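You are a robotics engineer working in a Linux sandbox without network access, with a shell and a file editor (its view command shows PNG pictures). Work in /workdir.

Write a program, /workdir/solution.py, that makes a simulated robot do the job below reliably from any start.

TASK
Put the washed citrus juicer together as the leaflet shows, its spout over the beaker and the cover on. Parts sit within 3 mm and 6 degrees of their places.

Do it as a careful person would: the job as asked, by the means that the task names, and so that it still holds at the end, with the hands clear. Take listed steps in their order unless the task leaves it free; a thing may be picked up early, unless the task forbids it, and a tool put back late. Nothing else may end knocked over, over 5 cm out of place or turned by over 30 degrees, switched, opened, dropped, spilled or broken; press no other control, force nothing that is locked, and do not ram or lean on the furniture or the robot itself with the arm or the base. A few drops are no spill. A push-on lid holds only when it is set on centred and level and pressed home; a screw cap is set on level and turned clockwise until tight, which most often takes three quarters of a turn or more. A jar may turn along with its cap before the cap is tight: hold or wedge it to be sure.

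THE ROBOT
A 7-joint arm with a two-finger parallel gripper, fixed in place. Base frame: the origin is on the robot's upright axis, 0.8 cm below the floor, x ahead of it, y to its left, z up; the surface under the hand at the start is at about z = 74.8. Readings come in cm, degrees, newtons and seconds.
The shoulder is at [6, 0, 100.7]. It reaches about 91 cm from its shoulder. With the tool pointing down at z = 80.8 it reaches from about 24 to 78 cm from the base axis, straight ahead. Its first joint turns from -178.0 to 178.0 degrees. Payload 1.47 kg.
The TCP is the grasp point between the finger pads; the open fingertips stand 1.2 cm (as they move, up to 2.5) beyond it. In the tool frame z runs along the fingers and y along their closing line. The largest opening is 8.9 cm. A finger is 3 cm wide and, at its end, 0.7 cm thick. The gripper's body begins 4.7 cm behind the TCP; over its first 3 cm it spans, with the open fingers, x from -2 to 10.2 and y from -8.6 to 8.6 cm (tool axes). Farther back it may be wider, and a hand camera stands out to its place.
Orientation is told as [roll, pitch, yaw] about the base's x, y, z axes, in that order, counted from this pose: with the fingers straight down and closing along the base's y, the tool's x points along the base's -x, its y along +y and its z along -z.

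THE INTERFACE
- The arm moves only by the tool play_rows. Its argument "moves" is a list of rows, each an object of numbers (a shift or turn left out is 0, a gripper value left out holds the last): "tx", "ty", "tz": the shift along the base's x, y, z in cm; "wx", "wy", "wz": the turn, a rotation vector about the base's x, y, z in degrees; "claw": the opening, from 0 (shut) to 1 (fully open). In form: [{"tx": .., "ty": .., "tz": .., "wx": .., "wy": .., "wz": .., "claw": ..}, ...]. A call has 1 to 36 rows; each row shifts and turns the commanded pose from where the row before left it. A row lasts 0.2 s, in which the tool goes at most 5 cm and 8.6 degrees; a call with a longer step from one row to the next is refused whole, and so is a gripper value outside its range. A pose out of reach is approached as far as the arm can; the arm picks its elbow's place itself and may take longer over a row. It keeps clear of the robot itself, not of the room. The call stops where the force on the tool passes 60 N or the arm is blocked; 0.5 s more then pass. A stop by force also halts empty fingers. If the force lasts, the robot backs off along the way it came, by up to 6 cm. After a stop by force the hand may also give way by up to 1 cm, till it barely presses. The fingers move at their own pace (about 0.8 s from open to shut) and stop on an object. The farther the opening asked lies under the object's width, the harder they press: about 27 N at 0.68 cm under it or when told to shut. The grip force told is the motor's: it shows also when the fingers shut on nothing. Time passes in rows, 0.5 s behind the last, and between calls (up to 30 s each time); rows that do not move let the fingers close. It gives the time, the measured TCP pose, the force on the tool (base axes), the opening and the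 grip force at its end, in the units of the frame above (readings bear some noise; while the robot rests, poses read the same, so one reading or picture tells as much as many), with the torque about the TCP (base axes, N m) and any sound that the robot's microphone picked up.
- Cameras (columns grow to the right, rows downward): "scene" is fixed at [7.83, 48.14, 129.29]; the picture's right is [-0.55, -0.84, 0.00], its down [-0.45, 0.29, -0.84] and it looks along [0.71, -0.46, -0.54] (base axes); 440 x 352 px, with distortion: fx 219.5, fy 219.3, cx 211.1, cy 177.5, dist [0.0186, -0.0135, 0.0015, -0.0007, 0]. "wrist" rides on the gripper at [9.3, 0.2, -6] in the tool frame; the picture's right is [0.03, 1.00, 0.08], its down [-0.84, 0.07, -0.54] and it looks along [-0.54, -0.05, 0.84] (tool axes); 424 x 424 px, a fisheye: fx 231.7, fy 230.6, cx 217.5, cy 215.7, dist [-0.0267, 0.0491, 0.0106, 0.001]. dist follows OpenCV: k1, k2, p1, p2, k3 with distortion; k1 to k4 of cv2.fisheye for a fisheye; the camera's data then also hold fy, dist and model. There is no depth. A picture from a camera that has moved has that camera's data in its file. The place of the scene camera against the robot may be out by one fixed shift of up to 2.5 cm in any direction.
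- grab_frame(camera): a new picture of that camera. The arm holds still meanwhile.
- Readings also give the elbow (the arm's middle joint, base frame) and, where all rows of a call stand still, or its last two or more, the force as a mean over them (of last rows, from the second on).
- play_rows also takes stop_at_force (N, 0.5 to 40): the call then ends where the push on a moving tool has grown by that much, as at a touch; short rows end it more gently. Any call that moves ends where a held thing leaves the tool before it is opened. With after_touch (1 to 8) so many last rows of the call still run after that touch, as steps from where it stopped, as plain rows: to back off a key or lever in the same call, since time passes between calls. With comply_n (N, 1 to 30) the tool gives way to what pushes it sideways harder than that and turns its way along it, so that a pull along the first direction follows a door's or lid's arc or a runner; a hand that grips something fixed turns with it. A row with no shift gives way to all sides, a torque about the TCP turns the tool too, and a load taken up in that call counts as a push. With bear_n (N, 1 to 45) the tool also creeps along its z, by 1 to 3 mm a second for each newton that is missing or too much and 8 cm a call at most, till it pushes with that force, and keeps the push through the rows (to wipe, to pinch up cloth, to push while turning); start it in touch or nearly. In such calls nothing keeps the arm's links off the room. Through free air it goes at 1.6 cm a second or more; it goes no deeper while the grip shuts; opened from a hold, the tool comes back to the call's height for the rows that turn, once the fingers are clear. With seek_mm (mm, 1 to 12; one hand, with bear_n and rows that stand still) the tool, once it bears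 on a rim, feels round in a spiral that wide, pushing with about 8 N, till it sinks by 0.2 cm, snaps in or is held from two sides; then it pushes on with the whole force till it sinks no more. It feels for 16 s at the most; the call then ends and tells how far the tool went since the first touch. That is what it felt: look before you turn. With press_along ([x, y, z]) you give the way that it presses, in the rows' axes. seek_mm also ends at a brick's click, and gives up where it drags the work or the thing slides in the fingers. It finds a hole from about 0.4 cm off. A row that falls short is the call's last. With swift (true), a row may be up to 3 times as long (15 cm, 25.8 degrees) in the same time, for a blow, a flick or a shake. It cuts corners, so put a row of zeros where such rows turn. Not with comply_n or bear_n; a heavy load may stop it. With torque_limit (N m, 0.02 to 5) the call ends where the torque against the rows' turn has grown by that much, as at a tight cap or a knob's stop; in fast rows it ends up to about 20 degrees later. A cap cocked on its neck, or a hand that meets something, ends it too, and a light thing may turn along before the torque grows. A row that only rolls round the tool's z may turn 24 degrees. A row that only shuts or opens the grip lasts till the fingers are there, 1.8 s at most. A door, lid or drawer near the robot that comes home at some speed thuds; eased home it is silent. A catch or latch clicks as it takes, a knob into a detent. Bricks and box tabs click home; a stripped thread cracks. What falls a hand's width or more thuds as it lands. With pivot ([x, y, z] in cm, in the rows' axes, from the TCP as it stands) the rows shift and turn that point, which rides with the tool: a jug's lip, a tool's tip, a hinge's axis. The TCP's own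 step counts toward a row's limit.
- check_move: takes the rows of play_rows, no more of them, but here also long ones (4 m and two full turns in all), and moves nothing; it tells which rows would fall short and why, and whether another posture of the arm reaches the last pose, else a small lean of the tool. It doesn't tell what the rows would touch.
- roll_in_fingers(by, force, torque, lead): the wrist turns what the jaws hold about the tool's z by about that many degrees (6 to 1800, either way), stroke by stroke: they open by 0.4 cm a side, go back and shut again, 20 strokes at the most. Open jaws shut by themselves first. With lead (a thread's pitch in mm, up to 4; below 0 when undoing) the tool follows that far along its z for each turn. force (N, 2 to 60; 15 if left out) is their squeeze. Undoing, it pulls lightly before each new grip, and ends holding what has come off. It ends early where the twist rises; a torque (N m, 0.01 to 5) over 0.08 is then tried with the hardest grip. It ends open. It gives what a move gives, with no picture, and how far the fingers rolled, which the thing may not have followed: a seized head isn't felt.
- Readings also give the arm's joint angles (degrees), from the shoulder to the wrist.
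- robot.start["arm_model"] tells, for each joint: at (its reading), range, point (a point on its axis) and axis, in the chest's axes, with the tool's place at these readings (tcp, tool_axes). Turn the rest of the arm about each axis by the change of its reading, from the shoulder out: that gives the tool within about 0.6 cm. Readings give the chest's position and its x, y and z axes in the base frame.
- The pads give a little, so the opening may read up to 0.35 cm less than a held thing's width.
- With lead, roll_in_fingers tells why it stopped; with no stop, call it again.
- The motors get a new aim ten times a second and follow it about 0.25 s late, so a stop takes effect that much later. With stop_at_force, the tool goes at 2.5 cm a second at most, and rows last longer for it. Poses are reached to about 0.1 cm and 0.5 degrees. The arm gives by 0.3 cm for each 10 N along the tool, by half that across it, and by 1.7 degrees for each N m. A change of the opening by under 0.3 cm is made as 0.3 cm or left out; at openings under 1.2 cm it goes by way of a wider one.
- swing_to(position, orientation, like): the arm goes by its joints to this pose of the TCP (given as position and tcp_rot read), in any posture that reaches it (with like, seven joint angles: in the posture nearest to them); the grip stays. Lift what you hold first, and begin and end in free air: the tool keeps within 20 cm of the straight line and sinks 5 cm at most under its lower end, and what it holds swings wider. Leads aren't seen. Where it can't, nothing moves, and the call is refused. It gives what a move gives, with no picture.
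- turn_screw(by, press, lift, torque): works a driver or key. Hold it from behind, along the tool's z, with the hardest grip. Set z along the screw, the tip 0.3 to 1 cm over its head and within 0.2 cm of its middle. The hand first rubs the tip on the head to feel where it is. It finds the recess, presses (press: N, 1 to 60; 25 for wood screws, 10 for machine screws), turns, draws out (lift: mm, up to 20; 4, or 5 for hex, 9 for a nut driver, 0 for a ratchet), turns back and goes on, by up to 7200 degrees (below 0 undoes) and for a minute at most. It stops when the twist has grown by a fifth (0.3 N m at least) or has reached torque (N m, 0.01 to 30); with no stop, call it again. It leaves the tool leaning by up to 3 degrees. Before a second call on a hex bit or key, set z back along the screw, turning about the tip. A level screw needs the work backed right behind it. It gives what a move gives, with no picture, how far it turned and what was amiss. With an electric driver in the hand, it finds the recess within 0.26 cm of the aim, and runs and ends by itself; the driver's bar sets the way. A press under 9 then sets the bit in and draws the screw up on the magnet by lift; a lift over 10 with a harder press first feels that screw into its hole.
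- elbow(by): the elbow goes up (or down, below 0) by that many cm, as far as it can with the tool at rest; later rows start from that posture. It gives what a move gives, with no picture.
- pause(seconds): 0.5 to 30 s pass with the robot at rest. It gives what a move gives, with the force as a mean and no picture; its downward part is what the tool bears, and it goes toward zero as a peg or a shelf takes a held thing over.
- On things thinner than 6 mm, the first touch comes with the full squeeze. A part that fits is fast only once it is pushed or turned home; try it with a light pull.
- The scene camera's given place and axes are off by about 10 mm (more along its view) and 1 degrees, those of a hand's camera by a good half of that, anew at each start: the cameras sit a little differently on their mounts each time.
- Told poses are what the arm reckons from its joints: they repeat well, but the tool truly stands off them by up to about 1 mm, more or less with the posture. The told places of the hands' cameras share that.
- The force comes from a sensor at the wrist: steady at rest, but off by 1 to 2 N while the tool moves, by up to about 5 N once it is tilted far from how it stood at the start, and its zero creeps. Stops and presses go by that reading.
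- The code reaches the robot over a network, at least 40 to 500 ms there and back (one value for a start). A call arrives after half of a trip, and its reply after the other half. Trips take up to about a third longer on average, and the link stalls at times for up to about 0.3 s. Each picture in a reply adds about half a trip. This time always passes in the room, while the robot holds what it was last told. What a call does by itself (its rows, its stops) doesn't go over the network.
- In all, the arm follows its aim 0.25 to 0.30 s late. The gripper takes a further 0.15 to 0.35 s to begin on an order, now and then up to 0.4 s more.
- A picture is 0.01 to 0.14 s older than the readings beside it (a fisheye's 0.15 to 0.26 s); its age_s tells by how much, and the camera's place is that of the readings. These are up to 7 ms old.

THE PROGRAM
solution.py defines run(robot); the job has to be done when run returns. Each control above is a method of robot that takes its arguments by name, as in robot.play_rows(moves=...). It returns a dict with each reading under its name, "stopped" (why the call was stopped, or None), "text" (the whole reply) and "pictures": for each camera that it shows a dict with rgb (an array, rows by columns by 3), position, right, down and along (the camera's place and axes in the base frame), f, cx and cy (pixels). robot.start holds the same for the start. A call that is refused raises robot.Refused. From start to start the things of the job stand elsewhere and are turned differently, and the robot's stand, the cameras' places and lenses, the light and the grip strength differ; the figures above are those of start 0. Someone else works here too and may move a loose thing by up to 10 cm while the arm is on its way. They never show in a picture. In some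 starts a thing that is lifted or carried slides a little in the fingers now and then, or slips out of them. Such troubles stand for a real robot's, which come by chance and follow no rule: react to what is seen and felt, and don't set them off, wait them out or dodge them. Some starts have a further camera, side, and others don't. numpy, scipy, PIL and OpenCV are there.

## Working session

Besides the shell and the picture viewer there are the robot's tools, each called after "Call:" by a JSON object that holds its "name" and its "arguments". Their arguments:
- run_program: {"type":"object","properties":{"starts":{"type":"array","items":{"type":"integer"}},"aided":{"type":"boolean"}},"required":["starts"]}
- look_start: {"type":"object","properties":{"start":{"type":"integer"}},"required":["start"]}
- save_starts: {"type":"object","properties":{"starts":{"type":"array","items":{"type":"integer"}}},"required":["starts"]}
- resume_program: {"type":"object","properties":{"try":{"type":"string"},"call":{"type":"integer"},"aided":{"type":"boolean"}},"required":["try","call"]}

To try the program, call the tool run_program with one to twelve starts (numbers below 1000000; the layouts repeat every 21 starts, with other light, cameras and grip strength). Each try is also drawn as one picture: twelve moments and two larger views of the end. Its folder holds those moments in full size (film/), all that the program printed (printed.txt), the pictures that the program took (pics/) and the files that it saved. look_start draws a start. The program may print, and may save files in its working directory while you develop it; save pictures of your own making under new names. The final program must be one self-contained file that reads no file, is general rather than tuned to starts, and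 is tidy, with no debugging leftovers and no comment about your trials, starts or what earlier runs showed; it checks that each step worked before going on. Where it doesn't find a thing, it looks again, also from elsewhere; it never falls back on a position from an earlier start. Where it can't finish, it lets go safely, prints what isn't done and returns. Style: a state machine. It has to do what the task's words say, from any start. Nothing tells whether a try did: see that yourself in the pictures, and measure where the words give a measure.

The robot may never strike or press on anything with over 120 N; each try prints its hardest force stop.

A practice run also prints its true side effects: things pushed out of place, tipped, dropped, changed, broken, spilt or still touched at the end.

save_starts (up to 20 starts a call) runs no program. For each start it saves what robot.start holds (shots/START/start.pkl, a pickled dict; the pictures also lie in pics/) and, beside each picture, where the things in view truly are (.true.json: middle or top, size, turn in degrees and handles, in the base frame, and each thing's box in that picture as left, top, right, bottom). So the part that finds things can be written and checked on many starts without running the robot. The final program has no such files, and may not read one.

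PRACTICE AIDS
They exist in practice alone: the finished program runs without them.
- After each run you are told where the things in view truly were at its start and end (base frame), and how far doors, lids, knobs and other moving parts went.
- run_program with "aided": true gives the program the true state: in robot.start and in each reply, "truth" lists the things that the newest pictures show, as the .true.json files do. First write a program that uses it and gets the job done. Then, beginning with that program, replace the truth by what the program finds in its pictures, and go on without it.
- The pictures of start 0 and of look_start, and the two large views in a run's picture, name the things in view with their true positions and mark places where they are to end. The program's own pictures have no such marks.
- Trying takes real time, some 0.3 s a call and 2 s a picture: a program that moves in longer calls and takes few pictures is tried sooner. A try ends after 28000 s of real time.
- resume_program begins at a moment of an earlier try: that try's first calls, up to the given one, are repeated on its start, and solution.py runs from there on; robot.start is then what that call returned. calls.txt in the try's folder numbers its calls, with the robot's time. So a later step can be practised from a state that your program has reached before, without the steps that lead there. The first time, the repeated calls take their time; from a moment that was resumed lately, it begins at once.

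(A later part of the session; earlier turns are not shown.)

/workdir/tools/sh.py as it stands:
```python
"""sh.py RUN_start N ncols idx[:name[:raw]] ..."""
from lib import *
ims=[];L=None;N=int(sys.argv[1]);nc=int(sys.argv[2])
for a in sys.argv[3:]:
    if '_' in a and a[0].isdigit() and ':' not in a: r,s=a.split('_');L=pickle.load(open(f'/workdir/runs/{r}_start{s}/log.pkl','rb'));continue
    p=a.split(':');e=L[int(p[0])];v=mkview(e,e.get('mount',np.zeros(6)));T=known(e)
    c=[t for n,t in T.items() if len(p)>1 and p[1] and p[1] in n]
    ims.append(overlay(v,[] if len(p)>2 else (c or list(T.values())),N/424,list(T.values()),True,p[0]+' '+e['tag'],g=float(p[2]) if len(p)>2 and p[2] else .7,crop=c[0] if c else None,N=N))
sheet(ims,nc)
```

Call:
{"name": "run_program", "arguments": {"starts": [147,148,149,150,151,152,153,154,155,156,157,158], "aided": true}}

```text
start 147: the program ran to its end; ended at 685 s after 345 calls; force stops 0; side effects: none; picture: runs/040_start147/film.png
truly, at the start (base frame, cm): juicer motor middle [47.5, 5.2, 80.4], turned -77.0 degrees; drip pan middle [52.6, 46.3, 76.0], turned -17.0 degrees; drip grid middle [50.5, 33.9, 76.5], turned -163.0 degrees; juice beaker middle [70.9, -13.4, 78.1], turned -11.0 degrees; drive shaft middle [55.8, -14.0, 78.6], turned 106.0 degrees; juice bowl middle [71.1, -26.3, 77.6], turned 171.0 degrees; pulp strainer middle [57.8, -26.8, 76.1], turned 172.0 degrees; small reamer middle [60.0, -15.5, 76.9], turned 142.0 degrees; large reamer middle [60.0, 27.5, 77.6], turned 30.0 degrees; dust cover middle [65.8, 40.3, 79.2], turned -61.0 degrees; parts tray middle [59.4, 38.1, 75.5], turned -100.0 degrees
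truly, at the end (base frame, cm): juicer motor middle [47.5, 5.2, 80.4], turned -77.0 degrees; drip pan middle [40.9, 3.8, 76.4], turned -77.0 degrees; drip grid middle [40.9, 3.9, 77.2], turned 103.0 degrees; juice beaker middle [40.9, 3.7, 79.9], turned 122.0 degrees; juice bowl middle [49.9, 5.8, 87.1], turned -78.0 degrees; pulp strainer middle [51.8, 6.3, 87.0], turned -145.0 degrees; large reamer middle [51.8, 6.2, 92.0], turned 148.0 degrees; dust cover middle [51.8, 6.2, 92.8], turned -78.0 degrees
take: the drip grid is not where it was
The juicer is put together.

start 148: the program ran to its end; ended at 551 s after 318 calls; force stops 0; side effects: none; picture: runs/040_start148/film.png
truly, at the start (base frame, cm): juicer motor middle [56.6, -2.2, 78.8], turned -76.0 degrees; drip pan middle [48.1, 19.0, 74.5], turned -46.0 degrees; drip grid middle [45.3, 30.9, 74.9], turned -174.0 degrees; juice beaker middle [56.8, 16.0, 76.5], turned -93.0 degrees; drive shaft middle [46.1, -28.9, 77.0], turned 133.0 degrees; juice bowl middle [63.5, 27.8, 76.1], turned -156.0 degrees; pulp strainer middle [51.0, -41.8, 74.5], turned -97.0 degrees; small reamer middle [54.4, -29.4, 75.3], turned -124.0 degrees; large reamer middle [64.5, -29.2, 76.1], turned 130.0 degrees; dust cover middle [66.1, -43.8, 77.6], turned -91.0 degrees
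truly, at the end (base frame, cm): juicer motor middle [56.6, -2.2, 78.8], turned -76.0 degrees; drip pan middle [50.1, -3.9, 74.8], turned -166.0 degrees; drip grid middle [50.1, -3.9, 75.7], turned 104.0 degrees; juice beaker middle [50.2, -4.0, 78.3], turned -111.0 degrees; juice bowl middle [58.9, -1.4, 85.6], turned -76.0 degrees; pulp strainer middle [60.8, -0.9, 85.5], turned -53.0 degrees; large reamer middle [60.9, -1.0, 90.5], turned 105.0 degrees; dust cover middle [60.9, -1.0, 91.3], turned -46.0 degrees; parts tray middle [56.5, 24.0, 73.9], turned -85.0 degrees
The juicer is put together.

start 149: the program ran to its end; ended at 628 s after 318 calls; force stops 0; side effects: none; picture: runs/040_start149/film.png
truly, at the start (base frame, cm): juicer motor middle [63.1, -7.8, 80.4], turned 76.0 degrees; drip pan middle [57.9, 28.0, 75.8], turned 118.0 degrees; drip grid middle [56.4, 14.6, 76.3], turned 32.0 degrees; juice beaker middle [63.2, -31.6, 78.0], turned 125.0 degrees; drive shaft middle [50.6, -30.7, 78.4], turned -61.0 degrees; juice bowl middle [65.4, -44.7, 77.5], turned 60.0 degrees; pulp strainer middle [50.2, -46.3, 75.8], turned -172.0 degrees; small reamer middle [55.4, -32.7, 76.7], turned 127.0 degrees; large reamer middle [65.3, 14.9, 77.5], turned -58.0 degrees; dust cover middle [71.8, 24.5, 79.1], turned -137.0 degrees
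truly, at the end (base frame, cm): juicer motor middle [63.1, -7.8, 80.4], turned 76.0 degrees; drip pan middle [70.1, -9.6, 76.2], turned 76.0 degrees; drip grid middle [70.0, -9.6, 77.1], turned 75.0 degrees; juice beaker middle [70.1, -9.5, 79.8], turned -40.0 degrees; juice bowl middle [60.7, -7.2, 87.4], turned 76.0 degrees; pulp strainer middle [58.8, -6.7, 87.3], turned -151.0 degrees; large reamer middle [58.7, -6.6, 92.5], turned 31.0 degrees; dust cover middle [58.7, -6.7, 93.4], turned -61.0 degrees; teal t-shirt middle [92.7, 5.7, 78.9], its own corners (two of the hem, then the upper outer ends) [[83.2, 5.9, 75.0], [94.0, 7.5, 74.7], [83.3, -6.2, 75.7], [86.5, 12.5, 74.6]], the middle of its top edge [103.4, 1.3, 74.9], 12% lying open; citrus juicer leaflet middle [88.2, -37.1, 87.8], turned -96.0 degrees
The juicer is put together.

start 150: the program ran to its end; ended at 590 s after 320 calls; force stops 0; side effects: none; picture: runs/040_start150/film.png
truly, at the start (base frame, cm): juicer motor middle [43.7, -1.6, 80.9], turned -59.0 degrees; drip pan middle [50.7, 21.1, 76.3], turned 131.0 degrees; drip grid middle [52.4, 32.0, 76.8], turned -91.0 degrees; juice beaker middle [67.4, -26.3, 78.5], turned -90.0 degrees; drive shaft middle [54.4, -23.6, 78.9], turned -34.0 degrees; juice bowl middle [66.7, 29.3, 77.9], turned -167.0 degrees; pulp strainer middle [56.5, -37.9, 76.3], turned -135.0 degrees; small reamer middle [59.8, -25.9, 77.2], turned 46.0 degrees; large reamer middle [62.2, 17.3, 77.9], turned 11.0 degrees; dust cover middle [70.8, -37.4, 79.6], turned 95.0 degrees; parts tray middle [64.8, -34.4, 75.7], turned -89.0 degrees
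truly, at the end (base frame, cm): juicer motor middle [43.6, -1.6, 80.9], turned -58.0 degrees; drip pan middle [37.6, -5.4, 76.6], turned 32.0 degrees; drip grid middle [37.6, -5.4, 77.5], turned 122.0 degrees; juice beaker middle [37.5, -5.4, 80.3], turned -28.0 degrees; juice bowl middle [45.7, -0.1, 87.9], turned -59.0 degrees; pulp strainer middle [47.4, 0.9, 87.8], turned -134.0 degrees; large reamer middle [47.4, 0.9, 93.1], turned -59.0 degrees; dust cover middle [47.4, 0.8, 93.9], turned 126.0 degrees
The juicer is put together.

start 151: the program ran to its end; ended at 455 s after 253 calls; force stops 0; side effects: none; picture: runs/040_start151/film.png
truly, at the start (base frame, cm): juicer motor middle [55.0, 5.8, 79.2], turned -143.0 degrees; drip pan middle [51.8, 29.5, 74.9], turned 39.0 degrees; drip grid middle [50.7, 39.8, 75.4], turned -51.0 degrees; juice beaker middle [62.1, 24.0, 77.0], turned 16.0 degrees; drive shaft middle [51.1, -20.2, 77.5], turned -136.0 degrees; juice bowl middle [69.0, -32.8, 76.5], turned -102.0 degrees; pulp strainer middle [54.3, -38.5, 75.0], turned -31.0 degrees; small reamer middle [59.2, -21.4, 75.8], turned 150.0 degrees; large reamer middle [69.5, -22.5, 76.5], turned -15.0 degrees; dust cover middle [65.0, 38.8, 78.1], turned 112.0 degrees; parts tray middle [63.3, -31.1, 74.4], turned -90.0 degrees
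truly, at the end (base frame, cm): juicer motor middle [55.0, 5.8, 79.2], turned -143.0 degrees; drip pan middle [51.0, 11.3, 75.3], turned -143.0 degrees; drip grid middle [50.7, 11.3, 77.4], turned 42.0 degrees; juice beaker middle [62.1, 24.0, 77.0], turned 16.0 degrees; drive shaft middle [51.1, -20.2, 77.5], turned -136.0 degrees; juice bowl middle [69.0, -32.8, 76.5], turned -102.0 degrees; pulp strainer middle [54.3, -38.5, 75.0], turned -31.0 degrees; small reamer middle [59.2, -21.4, 75.8], turned 150.0 degrees; large reamer middle [69.5, -22.5, 76.5], turned -15.0 degrees; dust cover middle [65.0, 38.8, 78.1], turned 112.0 degrees; parts tray middle [63.3, -31.1, 74.4], turned -90.0 degrees
carry: the drip grid met something on its way down
find_part: the drip grid is not to be seen
find_part: the drip grid is not to be seen
find_part: the drip grid is not to be seen
Not done: drip grid, juice beaker, drive shaft, juice bowl, pulp strainer, small reamer, large reamer, dust cover

start 152: the program ran to its end; ended at 588 s after 318 calls; force stops 0; side effects: none; picture: runs/040_start152/film.png
truly, at the start (base frame, cm): juicer motor middle [52.7, 5.7, 79.0], turned 174.0 degrees; drip pan middle [54.6, 43.2, 74.7], turned -21.0 degrees; drip grid middle [54.7, 30.6, 75.1], turned 166.0 degrees; juice beaker middle [62.8, 29.0, 76.7], turned 128.0 degrees; drive shaft middle [51.8, -13.6, 77.2], turned -85.0 degrees; juice bowl middle [72.4, -26.8, 76.3], turned 32.0 degrees; pulp strainer middle [55.4, -30.4, 74.7], turned -176.0 degrees; small reamer middle [58.8, -16.7, 75.5], turned -27.0 degrees; large reamer middle [69.6, -15.2, 76.3], turned 168.0 degrees; dust cover middle [67.9, 41.9, 77.8], turned 159.0 degrees
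truly, at the end (base frame, cm): juicer motor middle [52.7, 5.7, 79.0], turned 174.0 degrees; drip pan middle [53.4, 12.5, 75.0], turned -96.0 degrees; drip grid middle [53.4, 12.5, 75.9], turned 174.0 degrees; juice beaker middle [53.4, 12.6, 78.5], turned 120.0 degrees; juice bowl middle [52.4, 3.4, 85.7], turned 174.0 degrees; pulp strainer middle [52.2, 1.5, 85.6], turned -149.0 degrees; large reamer middle [52.2, 1.5, 90.6], turned -95.0 degrees; dust cover middle [52.2, 1.5, 91.4], turned 124.0 degrees; parts tray middle [62.7, 38.2, 74.1], turned -95.0 degrees
The juicer is put together.

start 153: the program ran to its end; ended at 576 s after 318 calls; force stops 0; side effects: none; picture: runs/040_start153/film.png
truly, at the start (base frame, cm): juicer motor middle [54.9, 1.4, 80.0], turned 45.0 degrees; drip pan middle [58.6, 26.7, 75.6], turned -116.0 degrees; drip grid middle [60.3, 38.1, 76.1], turned 64.0 degrees; juice beaker middle [67.7, 24.4, 77.7], turned -37.0 degrees; drive shaft middle [52.1, -21.9, 78.2], turned 27.0 degrees; juice bowl middle [74.2, 36.4, 77.2], turned 108.0 degrees; pulp strainer middle [53.5, -33.8, 75.6], turned -64.0 degrees; small reamer middle [60.1, -19.2, 76.5], turned -166.0 degrees; large reamer middle [66.1, -20.1, 77.2], turned 95.0 degrees; dust cover middle [67.8, -34.0, 78.8], turned -31.0 degrees
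truly, at the end (base frame, cm): juicer motor middle [54.9, 1.4, 80.0], turned 45.0 degrees; drip pan middle [59.9, -3.6, 75.9], turned -136.0 degrees; drip grid middle [59.9, -3.5, 76.8], turned 45.0 degrees; juice beaker middle [60.0, -3.5, 79.5], turned -90.0 degrees; juice bowl middle [53.1, 3.3, 87.0], turned 44.0 degrees; pulp strainer middle [51.8, 4.8, 86.8], turned -47.0 degrees; large reamer middle [51.8, 4.6, 92.0], turned 45.0 degrees; dust cover middle [51.8, 4.7, 92.8], turned -105.0 degrees; parts tray middle [61.0, -28.1, 75.0], turned -93.0 degrees
The juicer is put together.

start 154: the program ran to its end; ended at 585 s after 322 calls; force stops 0; side effects: none; picture: runs/040_start154/film.png
truly, at the start (base frame, cm): juicer motor middle [49.0, -15.9, 80.2], turned 29.0 degrees; drip pan middle [54.1, 17.5, 75.9], turned 175.0 degrees; drip grid middle [52.9, 7.0, 76.4], turned 67.0 degrees; juice beaker middle [59.7, -44.6, 78.0], turned -142.0 degrees; drive shaft middle [46.0, -42.5, 78.4], turned -160.0 degrees; juice bowl middle [66.5, 17.2, 77.5], turned -11.0 degrees; pulp strainer middle [49.0, -56.5, 76.0], turned -37.0 degrees; small reamer middle [52.4, -43.4, 76.8], turned 57.0 degrees; large reamer middle [61.8, 5.2, 77.5], turned 52.0 degrees; dust cover middle [64.2, -56.3, 79.0], turned 108.0 degrees; parts tray middle [61.6, 14.1, 75.4], turned -90.0 degrees
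truly, at the end (base frame, cm): juicer motor middle [49.0, -15.9, 80.2], turned 29.0 degrees; drip pan middle [52.3, -21.8, 76.3], turned 119.0 degrees; drip grid middle [52.3, -21.6, 77.1], turned 29.0 degrees; juice beaker middle [52.3, -21.6, 79.7], turned -143.0 degrees; juice bowl middle [48.0, -13.6, 86.9], turned 31.0 degrees; pulp strainer middle [47.0, -12.0, 86.8], turned -39.0 degrees; large reamer middle [46.9, -12.0, 91.7], turned -61.0 degrees; dust cover middle [47.0, -11.9, 92.5], turned 137.0 degrees
The juicer is put together.

start 155: the program ran to its end; ended at 286 s after 168 calls; force stops 0; side effects: none; picture: runs/040_start155/film.png
truly, at the start (base frame, cm): juicer motor middle [56.4, 46.4, 80.3], turned 126.0 degrees; drip pan middle [37.3, 52.8, 75.7], turned 22.0 degrees; drip grid middle [30.8, 60.4, 76.2], turned 31.0 degrees; juice beaker middle [46.4, 55.5, 77.9], turned -67.0 degrees; drive shaft middle [61.0, 16.7, 78.4], turned -56.0 degrees; juice bowl middle [40.3, 68.9, 77.4], turned -94.0 degrees; pulp strainer middle [75.6, 9.5, 75.8], turned 135.0 degrees; small reamer middle [66.5, 20.7, 76.6], turned 7.0 degrees; large reamer middle [69.2, 26.3, 77.4], turned -51.0 degrees; dust cover middle [82.0, 22.9, 79.0], turned -131.0 degrees
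truly, at the end (base frame, cm): juicer motor middle [54.7, 45.2, 80.3], turned 127.0 degrees; drip pan middle [60.5, 49.6, 76.1], turned 37.0 degrees; drip grid middle [60.5, 49.5, 77.0], turned 127.0 degrees; juice beaker middle [43.7, 54.8, 77.4], turned -115.0 degrees; drive shaft middle [61.0, 16.7, 78.4], turned -56.0 degrees; juice bowl middle [40.3, 68.9, 77.4], turned -94.0 degrees; pulp strainer middle [75.6, 9.5, 75.8], turned 135.0 degrees; small reamer middle [66.5, 20.7, 76.6], turned 7.0 degrees; large reamer middle [69.2, 26.3, 77.4], turned -51.0 degrees; dust cover middle [82.0, 22.9, 79.0], turned -131.0 degrees; parts tray middle [38.9, 62.8, 75.1], turned -46.0 degrees; teal t-shirt middle [64.9, 73.9, 78.8], its own corners (two of the hem, then the upper outer ends) [[58.5, 66.9, 74.9], [64.4, 76.0, 74.6], [67.7, 59.0, 75.6], [55.7, 73.7, 74.5]], the middle of its top edge [75.3, 79.0, 74.9], 12% lying open
take: the juice beaker is not where it was
carry: the hand was stopped on its way up
plan_stand_up: there is no way to stand the juice beaker up
plan_stand_up: there is no way to stand the juice beaker up
plan_stand_up: there is no way to stand the juice beaker up
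plan_stand_up: there is no way to stand the juice beaker up
Not done: juice beaker, drive shaft, juice bowl, pulp strainer, small reamer, large reamer, dust cover

start 156: the program ran to its end; ended at 760 s after 389 calls; force stops 0; side effects: none; picture: runs/040_start156/film.png
truly, at the start (base frame, cm): juicer motor middle [62.4, 2.7, 79.8], turned 121.0 degrees; drip pan middle [58.7, 38.9, 75.1], turned -108.0 degrees; drip grid middle [58.3, 28.1, 75.6], turned -130.0 degrees; juice beaker middle [68.4, 25.6, 77.3], turned -136.0 degrees; drive shaft middle [52.5, -14.5, 77.8], turned 11.0 degrees; juice bowl middle [75.7, 34.0, 76.8], turned -120.0 degrees; pulp strainer middle [53.4, -29.1, 75.2], turned -69.0 degrees; small reamer middle [58.4, -14.8, 76.0], turned -155.0 degrees; large reamer middle [65.9, -20.4, 76.8], turned -8.0 degrees; dust cover middle [69.0, -33.3, 78.5], turned 37.0 degrees
truly, at the end (base frame, cm): juicer motor middle [62.5, 2.9, 79.8], turned 122.0 degrees; drip pan middle [68.6, 6.7, 75.5], turned -58.0 degrees; drip grid middle [68.6, 6.7, 76.4], turned -58.0 degrees; juice beaker middle [68.6, 6.7, 79.2], turned -134.0 degrees; juice bowl middle [60.3, 1.7, 86.9], turned 122.0 degrees; pulp strainer middle [58.6, 0.6, 86.7], turned -35.0 degrees; large reamer middle [58.6, 0.5, 92.0], turned -59.0 degrees; dust cover middle [58.5, 0.5, 92.9], turned 9.0 degrees; teal t-shirt middle [94.8, 19.3, 78.2], its own corners (two of the hem, then the upper outer ends) [[85.4, 19.4, 74.4], [96.1, 21.0, 74.0], [85.4, 7.4, 75.0], [88.7, 26.0, 74.0]], the middle of its top edge [105.5, 14.7, 74.3], 12% lying open; parts tray middle [68.4, 32.0, 74.5], turned -98.0 degrees
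fit_in: the drip pan does not go home
take: the drip grid is not where it was
The juicer is put together.

start 157: the program ran to its end; ended at 640 s after 331 calls; force stops 0; side effects: none; picture: runs/040_start157/film.png
truly, at the start (base frame, cm): juicer motor middle [66.0, 2.9, 80.1], turned 11.0 degrees; drip pan middle [57.6, 37.5, 75.7], turned -14.0 degrees; drip grid middle [57.6, 24.2, 76.2], turned 83.0 degrees; juice beaker middle [66.5, 24.5, 77.8], turned 35.0 degrees; drive shaft middle [52.1, -18.8, 78.3], turned 66.0 degrees; juice bowl middle [72.4, 36.8, 77.3], turned -144.0 degrees; pulp strainer middle [57.7, -31.3, 75.8], turned 59.0 degrees; small reamer middle [61.3, -21.9, 76.6], turned 67.0 degrees; large reamer middle [71.5, -18.1, 77.3], turned -160.0 degrees; dust cover middle [73.0, -30.1, 78.9], turned -83.0 degrees
truly, at the end (base frame, cm): juicer motor middle [66.1, 2.5, 80.1], turned 10.0 degrees; drip pan middle [67.4, -4.3, 76.0], turned 10.0 degrees; drip grid middle [67.4, -4.3, 76.9], turned 10.0 degrees; juice beaker middle [67.4, -4.3, 79.6], turned -44.0 degrees; juice bowl middle [65.7, 5.0, 86.9], turned 10.0 degrees; pulp strainer middle [65.3, 6.9, 86.8], turned 73.0 degrees; large reamer middle [65.4, 6.8, 91.8], turned -80.0 degrees; dust cover middle [65.3, 6.9, 92.6], turned -43.0 degrees; citrus juicer leaflet middle [92.7, -23.6, 87.7], turned -91.0 degrees; parts tray middle [65.1, -27.6, 75.2], turned -92.0 degrees
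The juicer is put together.

start 158: the program ran to its end; ended at 591 s after 318 calls; force stops 0; side effects: none; picture: runs/040_start158/film.png
truly, at the start (base frame, cm): juicer motor middle [55.0, -4.1, 78.7], turned -53.0 degrees; drip pan middle [51.1, 30.8, 74.4], turned -177.0 degrees; drip grid middle [52.6, 15.2, 74.8], turned 26.0 degrees; juice beaker middle [71.2, -27.3, 76.4], turned -132.0 degrees; drive shaft middle [57.0, -24.5, 76.9], turned -38.0 degrees; juice bowl middle [66.6, 27.2, 76.0], turned -160.0 degrees; pulp strainer middle [58.2, -40.1, 74.4], turned -171.0 degrees; small reamer middle [60.8, -26.3, 75.2], turned -113.0 degrees; large reamer middle [61.6, 16.9, 76.0], turned -7.0 degrees; dust cover middle [73.9, -41.5, 77.5], turned -76.0 degrees
truly, at the end (base frame, cm): juicer motor middle [55.0, -4.1, 78.7], turned -53.0 degrees; drip pan middle [49.5, -8.2, 74.7], turned 127.0 degrees; drip grid middle [49.5, -8.3, 75.5], turned 127.0 degrees; juice beaker middle [49.5, -8.3, 78.2], turned -36.0 degrees; juice bowl middle [57.0, -2.6, 85.4], turned -53.0 degrees; pulp strainer middle [58.5, -1.5, 85.3], turned -131.0 degrees; large reamer middle [58.4, -1.5, 90.3], turned -52.0 degrees; dust cover middle [58.5, -1.6, 91.1], turned -69.0 degrees
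The juicer is put together.
```

```bash
cd /workdir && d=runs/040_start151; n=$(grep -n "STATE plan_grasp drip grid" $d/trace.txt | head -1 | cut -d: -f1); sed -n "$((n-8)),$((n+75))p" $d/trace.txt | grep -v "  off" | cut -c1-215
```

```text
      #52 play_ t99 [50.93, 11.14, 90.36] [0.1, -0.4, -52.9] F [0.5, -0.3, -0.2] T [0.05, 0.07, 0.0] w 8.68 0.2 q [12, 3, 2, 125, -1, 52, -113]  
STATE inspect drip pan
      #54 pic 17
juicer 0.93 [-0.01 -0.02  0.  ] | err [ 0.07 -0.14 -0.  ] tool [-0.15 -0.02] yaw -0.2 tilt 0/0
placed drip pan 1 0.52 [-0.05 -0.  ] 0.3 7.3 | err [ 0.02 -0.08 -0.03] tool [-0.07 -0.03] yaw 0.1 tilt 0/0 | TRUE rel [ -0.12 -11.13   0.7 ] yaw 0.0
STATE find_part drip grid
STATE plan_grasp drip grid
plan drip grid 8.4 tilt 0 width 7.0 8.9
STATE approach drip grid
      #55 swing t104 [50.89, 39.71, 90.29] [0.0, -0.2, -141.5] F [-0.1, 0.0, 0.1] T [0.0, -0.01, 0.0] w 8.68 0.1 q [41, 28, 0, 89, 0, 63, 3]  
      #57 pic 18
track drip grid 0.95 [-0.05  0.    0.  ] | err [ 0.13 -0.09 -0.03] tool [0.05 0.15] yaw -0.5 tilt 0/0
      #58 play_ t106 [50.9, 39.69, 90.31] [-0.1, -0.2, -141.4] F [-0.2, -0.2, -0.1] T [0.03, -0.02, 0.0] w 8.68 0.0 q [41, 28, 0, 89, 0, 63, 3]  
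STATE take drip grid
      #59 play_ t112 [50.81, 39.7, 80.04] [-0.1, -0.2, -141.4] F [0.2, -0.4, -0.2] T [0.06, 0.03, 0.01] w 8.68 0.2 q [41, 36, 1, 95, -1, 49, 3]  
      #61 pic 19
track drip grid 0.97 [-0.03 -0.    0.  ] | err [ 0.1  -0.09 -0.03] tool [0.02 0.13] yaw -0.5 tilt 0/0
      #62 play_ t115 [50.81, 39.7, 77.25] [-0.1, -0.2, -141.4] F [0.3, -0.4, -0.3] T [0.07, 0.04, 0.0] w 8.68 0.0 q [41, 39, 1, 96, -1, 46, 3]  
      #64 pic 20
track drip grid 0.95 [-0.03 -0.    0.  ] | err [ 0.07 -0.09 -0.03] tool [-0.01  0.11] yaw -0.6 tilt 0/0
      #65 play_ t118 [50.81, 39.71, 77.28] [-0.1, -0.2, -141.4] F [0.3, -0.3, -0.3] T [0.05, 0.02, 0.01] w 6.92 19.4 q [41, 39, 1, 96, -1, 46, 3]  
width drip grid -0.03
STATE carry drip grid
      #66 play_ t120 [50.77, 39.72, 91.02] [-0.1, -0.2, -141.4] F [-0.2, -0.3, -0.2] T [0.06, -0.02, 0.0] w 6.92 19.4 q [40, 28, 2, 89, -1, 63, 4]  
      #68 pic 21
load [0.74 0.74 0.77] [-0.1  -0.06  0.  ] | err [-0.04 -0.15 -0.03] tool [-0.13  0.09] yaw -0.5 tilt 0/0
      #69 swing t125 [50.94, 11.28, 91.04] [-0.1, -0.2, -53.2] F [0.2, -0.4, -0.6] T [0.05, 0.03, -0.01] w 6.92 19.8 q [14, 2, 0, 124, 0, 54, -112]  
      #71 pic 22
load [0.48 0.77 0.61] [-0.05  0.09 -0.67] | err [-0.03 -0.1  -0.04] tool [-0.06 -0.08] yaw -0.4 tilt 0/0
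juicer 0.78 [-0.02  0.03  0.  ] | err [ 0.06 -0.1  -0.  ] tool [-0.11 -0.01] yaw -0.3 tilt 0/0
      #72 play_ t128 [50.97, 11.22, 89.13] [-0.2, -0.2, -53.3] F [-0.1, -0.3, -0.2] T [0.05, -0.01, 0.0] w 6.19 0.0 q [14, 4, 0, 125, 0, 51, -112] stopped in row 5: the held thing left the tool; the commande {'heard
TROUBLE carry the drip grid met something on its way down
STATE recover drip grid
      #74 pic 23
load [ 0.1   0.07 -0.02] [0.09 0.06 0.  ] | err [ 0.36 -0.04  9.16] tool [-0.28  0.25] yaw -5.4 tilt 0/0
      #75 play_ t130 [50.96, 11.22, 89.13] [-0.1, -0.2, -53.3] F [-0.1, -0.5, -0.3] T [0.07, -0.02, 0.0] w 8.89 0.1 q [14, 4, 0, 125, 0, 51, -112]  
      #76 play_ t132 [50.91, 11.22, 90.36] [-0.1, -0.2, -53.3] F [-0.4, -0.2, 0.0] T [0.04, -0.05, 0.0] w 8.89 0.1 q [14, 3, 0, 124, 0, 53, -112]  
      #77 play_ t132 [50.91, 11.22, 90.33] [-0.1, -0.2, -53.3] F [-0.3, -0.4, -0.2] T [0.06, -0.03, 0.01] w 8.89 0.0 q [14, 3, 0, 124, 0, 53, -112]  
      #79 pic 24
STATE find_part drip grid
      #80 swing t138 [51.43, 4.85, 101.06] [-0.3, -0.1, 93.8] F [-0.1, -0.3, -0.3] T [0.06, -0.01, 0.0] w 8.89 0.1 q [8, -4, -2, 114, 0, 69, 92]  
      #82 pic 25
      #83 swing t142 [54.03, 9.77, 99.63] [0.0, 5.2, 154.3] F [-0.1, -0.1, -0.3] T [0.03, -0.01, 0.01] w 8.89 0.0 q [12, 0, 1, 113, -4, 63, 40]  
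      #85 pic 26
      #86 swing t146 [45.33, 5.78, 98.49] [-0.2, 31.9, -136.3] F [0.9, -0.6, -1.5] T [0.12, 0.05, 0.09] w 8.89 0.0 q [1, -30, -1, 151, 34, 40, -66]  
      #88 pic 27
search drip grid [0.19 0.22 0.19] | err [-28.63  -6.72  -2.4 ] tool [-22.79 -14.96] yaw -43.8 tilt 0/0
search drip grid [0.18 0.21 0.17 0.11] | err [-28.73 -10.89  -2.4 ] tool [-25.3  -12.02] yaw -39.2 tilt 0/0
      #89 swing t156 [64.7, 26.06, 100.97] [0.1, 0.1, 109.6] F [0.3, -0.1, -0.1] T [0.02, 0.04, 0.0] w 8.89 0.1 q [26, 37, -3, 58, 2, 85, 94]  
      #91 pic 28
      #92 swing t159 [65.92, 31.39, 99.61] [0.0, 4.9, 169.6] F [0.1, -0.4, -0.3] T [0.07, 0.02, 0.01] w 8.89 0.1 q [29, 42, 0, 52, -3, 82, 40]  
      #94 pic 29
      #95 swing t163 [58.6, 25.24, 98.57] [-0.1, 32.2, -120.5] F [0.8, -0.5, -1.6] T [0.15, 0.05, 0.08] w 8.89 0.1 q [18, 6, 3, 116, 34, 36, -62]  
```

```bash
cd /workdir && d=runs/040_start155; n=$(grep -n "STATE plan_grasp juice beaker" $d/trace.txt | head -1 | cut -d: -f1); sed -n "$((n)),$((n+85))p" $d/trace.txt | grep -v "  off" | grep -v "swing.*8.8" | cut -c1-235 | head -64; export OMP_NUM_THREADS=1; python3 tools/sh.py 424 3 040_151 23 25 27
```

```text
STATE plan_grasp juice beaker
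plan juice beaker 5.4 tilt 20 width 5.5 7.5
STATE approach juice beaker
      #106 pic 31
track juice beaker 0.85 [0.06 0.05 0.  ] | err [-0.01  0.14  0.09] tool [ 0.17 -0.01] yaw 0.0 tilt 0/0
      #107 play_ t197 [46.34, 55.41, 92.18] [-0.1, 20.0, -89.8] F [0.3, -0.3, 0.5] T [0.04, 0.04, 0.01] w 7.49 0.1 q [51, 34, 0, 83, 17, 49, -49]  
STATE take juice beaker
      #108 play_ t201 [46.42, 55.52, 84.85] [-0.1, 20.0, -89.8] F [0.1, -0.3, 0.4] T [0.04, 0.01, 0.0] w 7.49 0.1 q [50, 39, 2, 87, 18, 40, -52]  
      #110 pic 32
track juice beaker 0.1 [ 0.05 -0.17  0.  ] | err [ 7.74 -2.12  0.09] tool [-1.99  7.73] yaw 0.0 tilt 0/0
TROUBLE take the juice beaker is not where it was
STATE recover juice beaker
      #111 play_ t203 [46.43, 55.52, 84.87] [-0.1, 20.0, -89.8] F [-0.1, -0.2, 0.3] T [0.04, -0.03, -0.01] w 7.49 0.2 q [50, 39, 2, 87, 18, 40, -52]  
      #112 play_ t205 [46.43, 55.42, 92.17] [-0.1, 20.0, -89.8] F [0.1, -0.4, 0.1] T [0.06, 0.02, -0.01] w 7.49 0.1 q [50, 34, 1, 83, 16, 49, -49]  
      #113 play_ t206 [46.42, 55.43, 92.18] [-0.1, 20.0, -89.8] F [0.1, -0.2, 0.1] T [0.04, 0.01, 0.0] w 8.88 0.0 q [50, 34, 1, 83, 16, 49, -49]  
      #115 pic 33
STATE find_part juice beaker
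      #118 pic 34
      #121 pic 35
      #124 pic 36
search juice beaker [0.89 0.45 0.45] | err [0.07 0.11 0.09] tool [0.15 0.06] yaw 0.0 tilt 0/0
STATE plan_grasp juice beaker
plan juice beaker 5.4 tilt 20 width 5.5 7.5
STATE approach juice beaker
      #127 pic 37
track juice beaker 0.84 [0.03 0.06 0.  ] | err [0.1  0.17 0.09] tool [0.19 0.1 ] yaw 0.0 tilt 0/0
      #128 play_ t230 [38.77, 57.55, 92.13] [-0.2, 20.0, -90.2] F [0.3, -0.1, 0.3] T [0.01, 0.04, 0.01] w 7.49 0.1 q [55, 28, 3, 92, 14, 43, -41]  
STATE take juice beaker
      #129 play_ t234 [38.76, 57.63, 84.84] [-0.2, 20.0, -90.3] F [-0.2, -0.4, 0.4] T [0.05, -0.03, -0.02] w 7.49 0.1 q [54, 34, 4, 96, 14, 34, -43]  
      #131 pic 38
track juice beaker 0.88 [-0.08 -0.09  0.  ] | err [0.02 0.08 0.09] tool [0.11 0.02] yaw 0.0 tilt 0/0
      #132 play_ t238 [38.69, 57.53, 81.11] [-0.2, 20.0, -90.2] F [0.1, -0.4, 0.6] T [0.03, 0.01, 0.0] w 7.49 0.1 q [55, 37, 4, 97, 17, 30, -45]  
      #134 pic 39
track juice beaker 0.84 [ 0.01 -0.03  0.  ] | err [0.03 0.06 0.09] tool [0.08 0.03] yaw 0.0 tilt 0/0
      #135 play_ t242 [38.73, 57.52, 81.15] [-0.2, 20.0, -90.3] F [0.2, 0.0, 0.2] T [0.02, 0.03, 0.01] w 5.45 16.3 q [55, 37, 4, 97, 17, 30, -45]  
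width juice beaker -0.01
STATE carry juice beaker
      #136 play_ t244 [38.7, 57.48, 91.03] [-0.1, 20.1, -90.3] F [0.2, -0.2, 0.1] T [0.04, 0.01, 0.0] w 4.73 0.0 q [55, 28, 3, 94, 14, 42, -41] stopped in row 5: the held thing left the tool; the commande 
TROUBLE carry the hand was stopped on its way up
STATE recover juice beaker
      #138 pic 40
load [ 0.06  0.07 -0.07] [-0.01  0.06  0.  ] | err [-5.02  2.93 11.46] tool [ 6.67 -5.05] yaw 0.0 tilt 0/87
      #139 play_ t247 [38.7, 57.5, 91.03] [-0.1, 20.1, -90.3] F [0.0, -0.2, 0.1] T [0.04, -0.02, 0.0] w 7.51 0.0 q [55, 28, 3, 94, 14, 42, -41]  
      #140 play_ t248 [38.67, 57.47, 92.19] [-0.1, 20.1, -90.3] F [0.3, 0.1, 0.4] T [-0.02, 0.03, 0.01] w 7.51 0.1 q [55, 28, 3, 93, 14, 43, -41]  
      #141 play_ t249 [38.67, 57.47, 92.23] [-0.1, 20.1, -90.3] F [0.3, -0.3, 0.2] T [0.04, 0.05, 0.01] w 8.88 0.0 q [55, 28, 3, 93, 14, 43, -41]  
      #143 pic 41
STATE find_part juice beaker
      #146 pic 42
```

View /workdir/v/a.png

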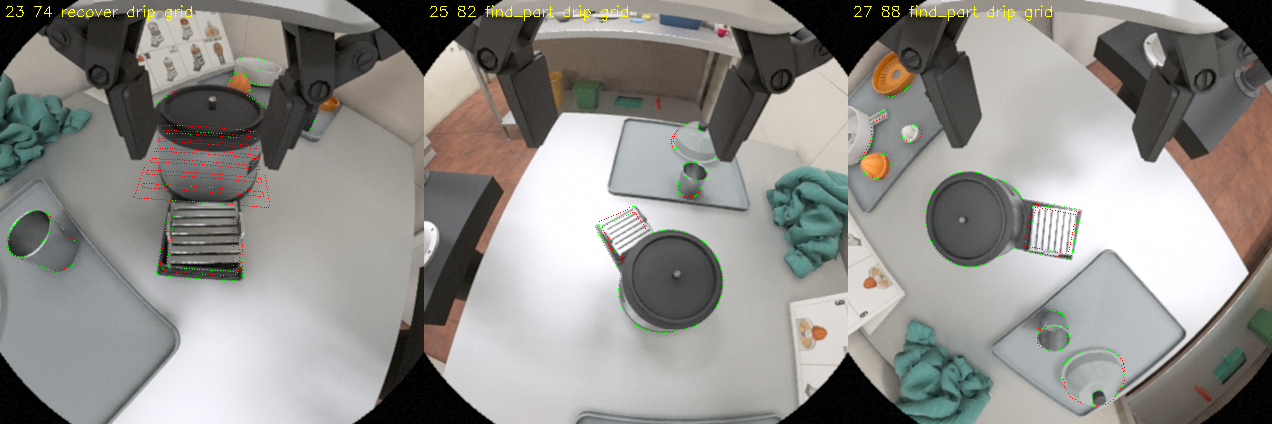

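```bash
cd /workdir && for f in $(grep -l "held thing left" runs/*/trace.txt); do echo "== $f"; grep "held thing left" -A8 $f | grep -E "held thing|TROUBLE|^load" | head -3 | sed 's/F \[.*q \[[^]]*\]//' | cut -c1-170; done; d=runs/040_start155;  grep -E "^fallen|^stand" $d/trace.txt | head -3; export OMP_NUM_THREADS=1; python3 tools/sh.py 424 3 040_155 40 42 44
```

```text
== runs/014_start1/trace.txt
      #48 play_ t102 [50.01, -3.93, 77.87] [0.1, 0.3, 13.9]  stopped in row 25: the held thing left the tool; the commanded pose is 
TROUBLE the hand was stopped on its way down
== runs/022_start7/trace.txt
      #41 play_ t84 [54.19, 17.52, 91.56] [0.1, 0.1, 174.5]  stopped in row 7: the held thing left the tool; the commande {'heard': 'thud'}
TROUBLE carry the hand was stopped on its way up
load [0.12 0.23 0.35] [-0.84 -0.04  0.93] | err [-0.59 -0.19 14.84] tool [-0.55  0.27] yaw 1.7 tilt 7/0
== runs/030_start19/trace.txt
      #215 play_ t370 [54.43, -34.59, 86.25] [0.1, -0.2, 150.0]  stopped in row 4: the held thing left the tool; the commande 
TROUBLE carry the hand was stopped on its way up
load [ 0.03  0.02 -0.31] [ 0.07 -0.1   0.  ] | err [-0.46 -0.85  8.69] tool [-0.01  0.98] yaw 0.0 tilt 0/0
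== runs/030_start29/trace.txt
      #34 play_ t56 [52.81, 43.81, 89.57] [-0.1, 0.1, -144.2]  stopped in row 7: the held thing left the tool; the commande 
      #66 play_ t102 [38.44, 48.87, 86.75] [0.3, 9.9, -158.0]  stopped in row 4: the held thing left the tool; the commande 
TROUBLE carry the hand was stopped on its way up
== runs/032_start29/trace.txt
      #276 swing t449 [55.38, 36.42, 98.51] [-0.3, -0.1, -123.9]  the held thing left the tool; the commanded pose is now the  
TROUBLE carry the hand was stopped on its way across
load [0.31 0.76 0.76] [-0.14  0.   -0.35] | err [-0.03 -0.01  0.01] tool [-0.02 -0.02] yaw 1.4 tilt 0/2
== runs/035_start145/trace.txt
      #122 play_ t213 [63.42, 16.22, 90.04] [0.1, 0.2, -150.1]  stopped in row 5: the held thing left the tool; the commande 
TROUBLE carry the hand was stopped on its way up
load [ 0.08  0.15 -0.12] [0.01 0.01 1.59] | err [ 7.25 -1.28 12.81] tool [5.67 4.74] yaw 0.0 tilt 0/87
== runs/040_start151/trace.txt
      #72 play_ t128 [50.97, 11.22, 89.13] [-0.2, -0.2, -53.3]  stopped in row 5: the held thing left the tool; the commande {'heard': 'thud'}
TROUBLE carry the drip grid met something on its way down
load [ 0.1   0.07 -0.02] [0.09 0.06 0.  ] | err [ 0.36 -0.04  9.16] tool [-0.28  0.25] yaw -5.4 tilt 0/0
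== runs/040_start155/trace.txt
      #136 play_ t244 [38.7, 57.48, 91.03] [-0.1, 20.1, -90.3]  stopped in row 5: the held thing left the tool; the commande 
TROUBLE carry the hand was stopped on its way up
load [ 0.06  0.07 -0.07] [-0.01  0.06  0.  ] | err [-5.02  2.93 11.46] tool [ 6.67 -5.05] yaw 0.0 tilt 0/87
fallen juice beaker [0.46 0.48 0.54 0.6  0.75] [43.76 54.77 77.41] 86
```

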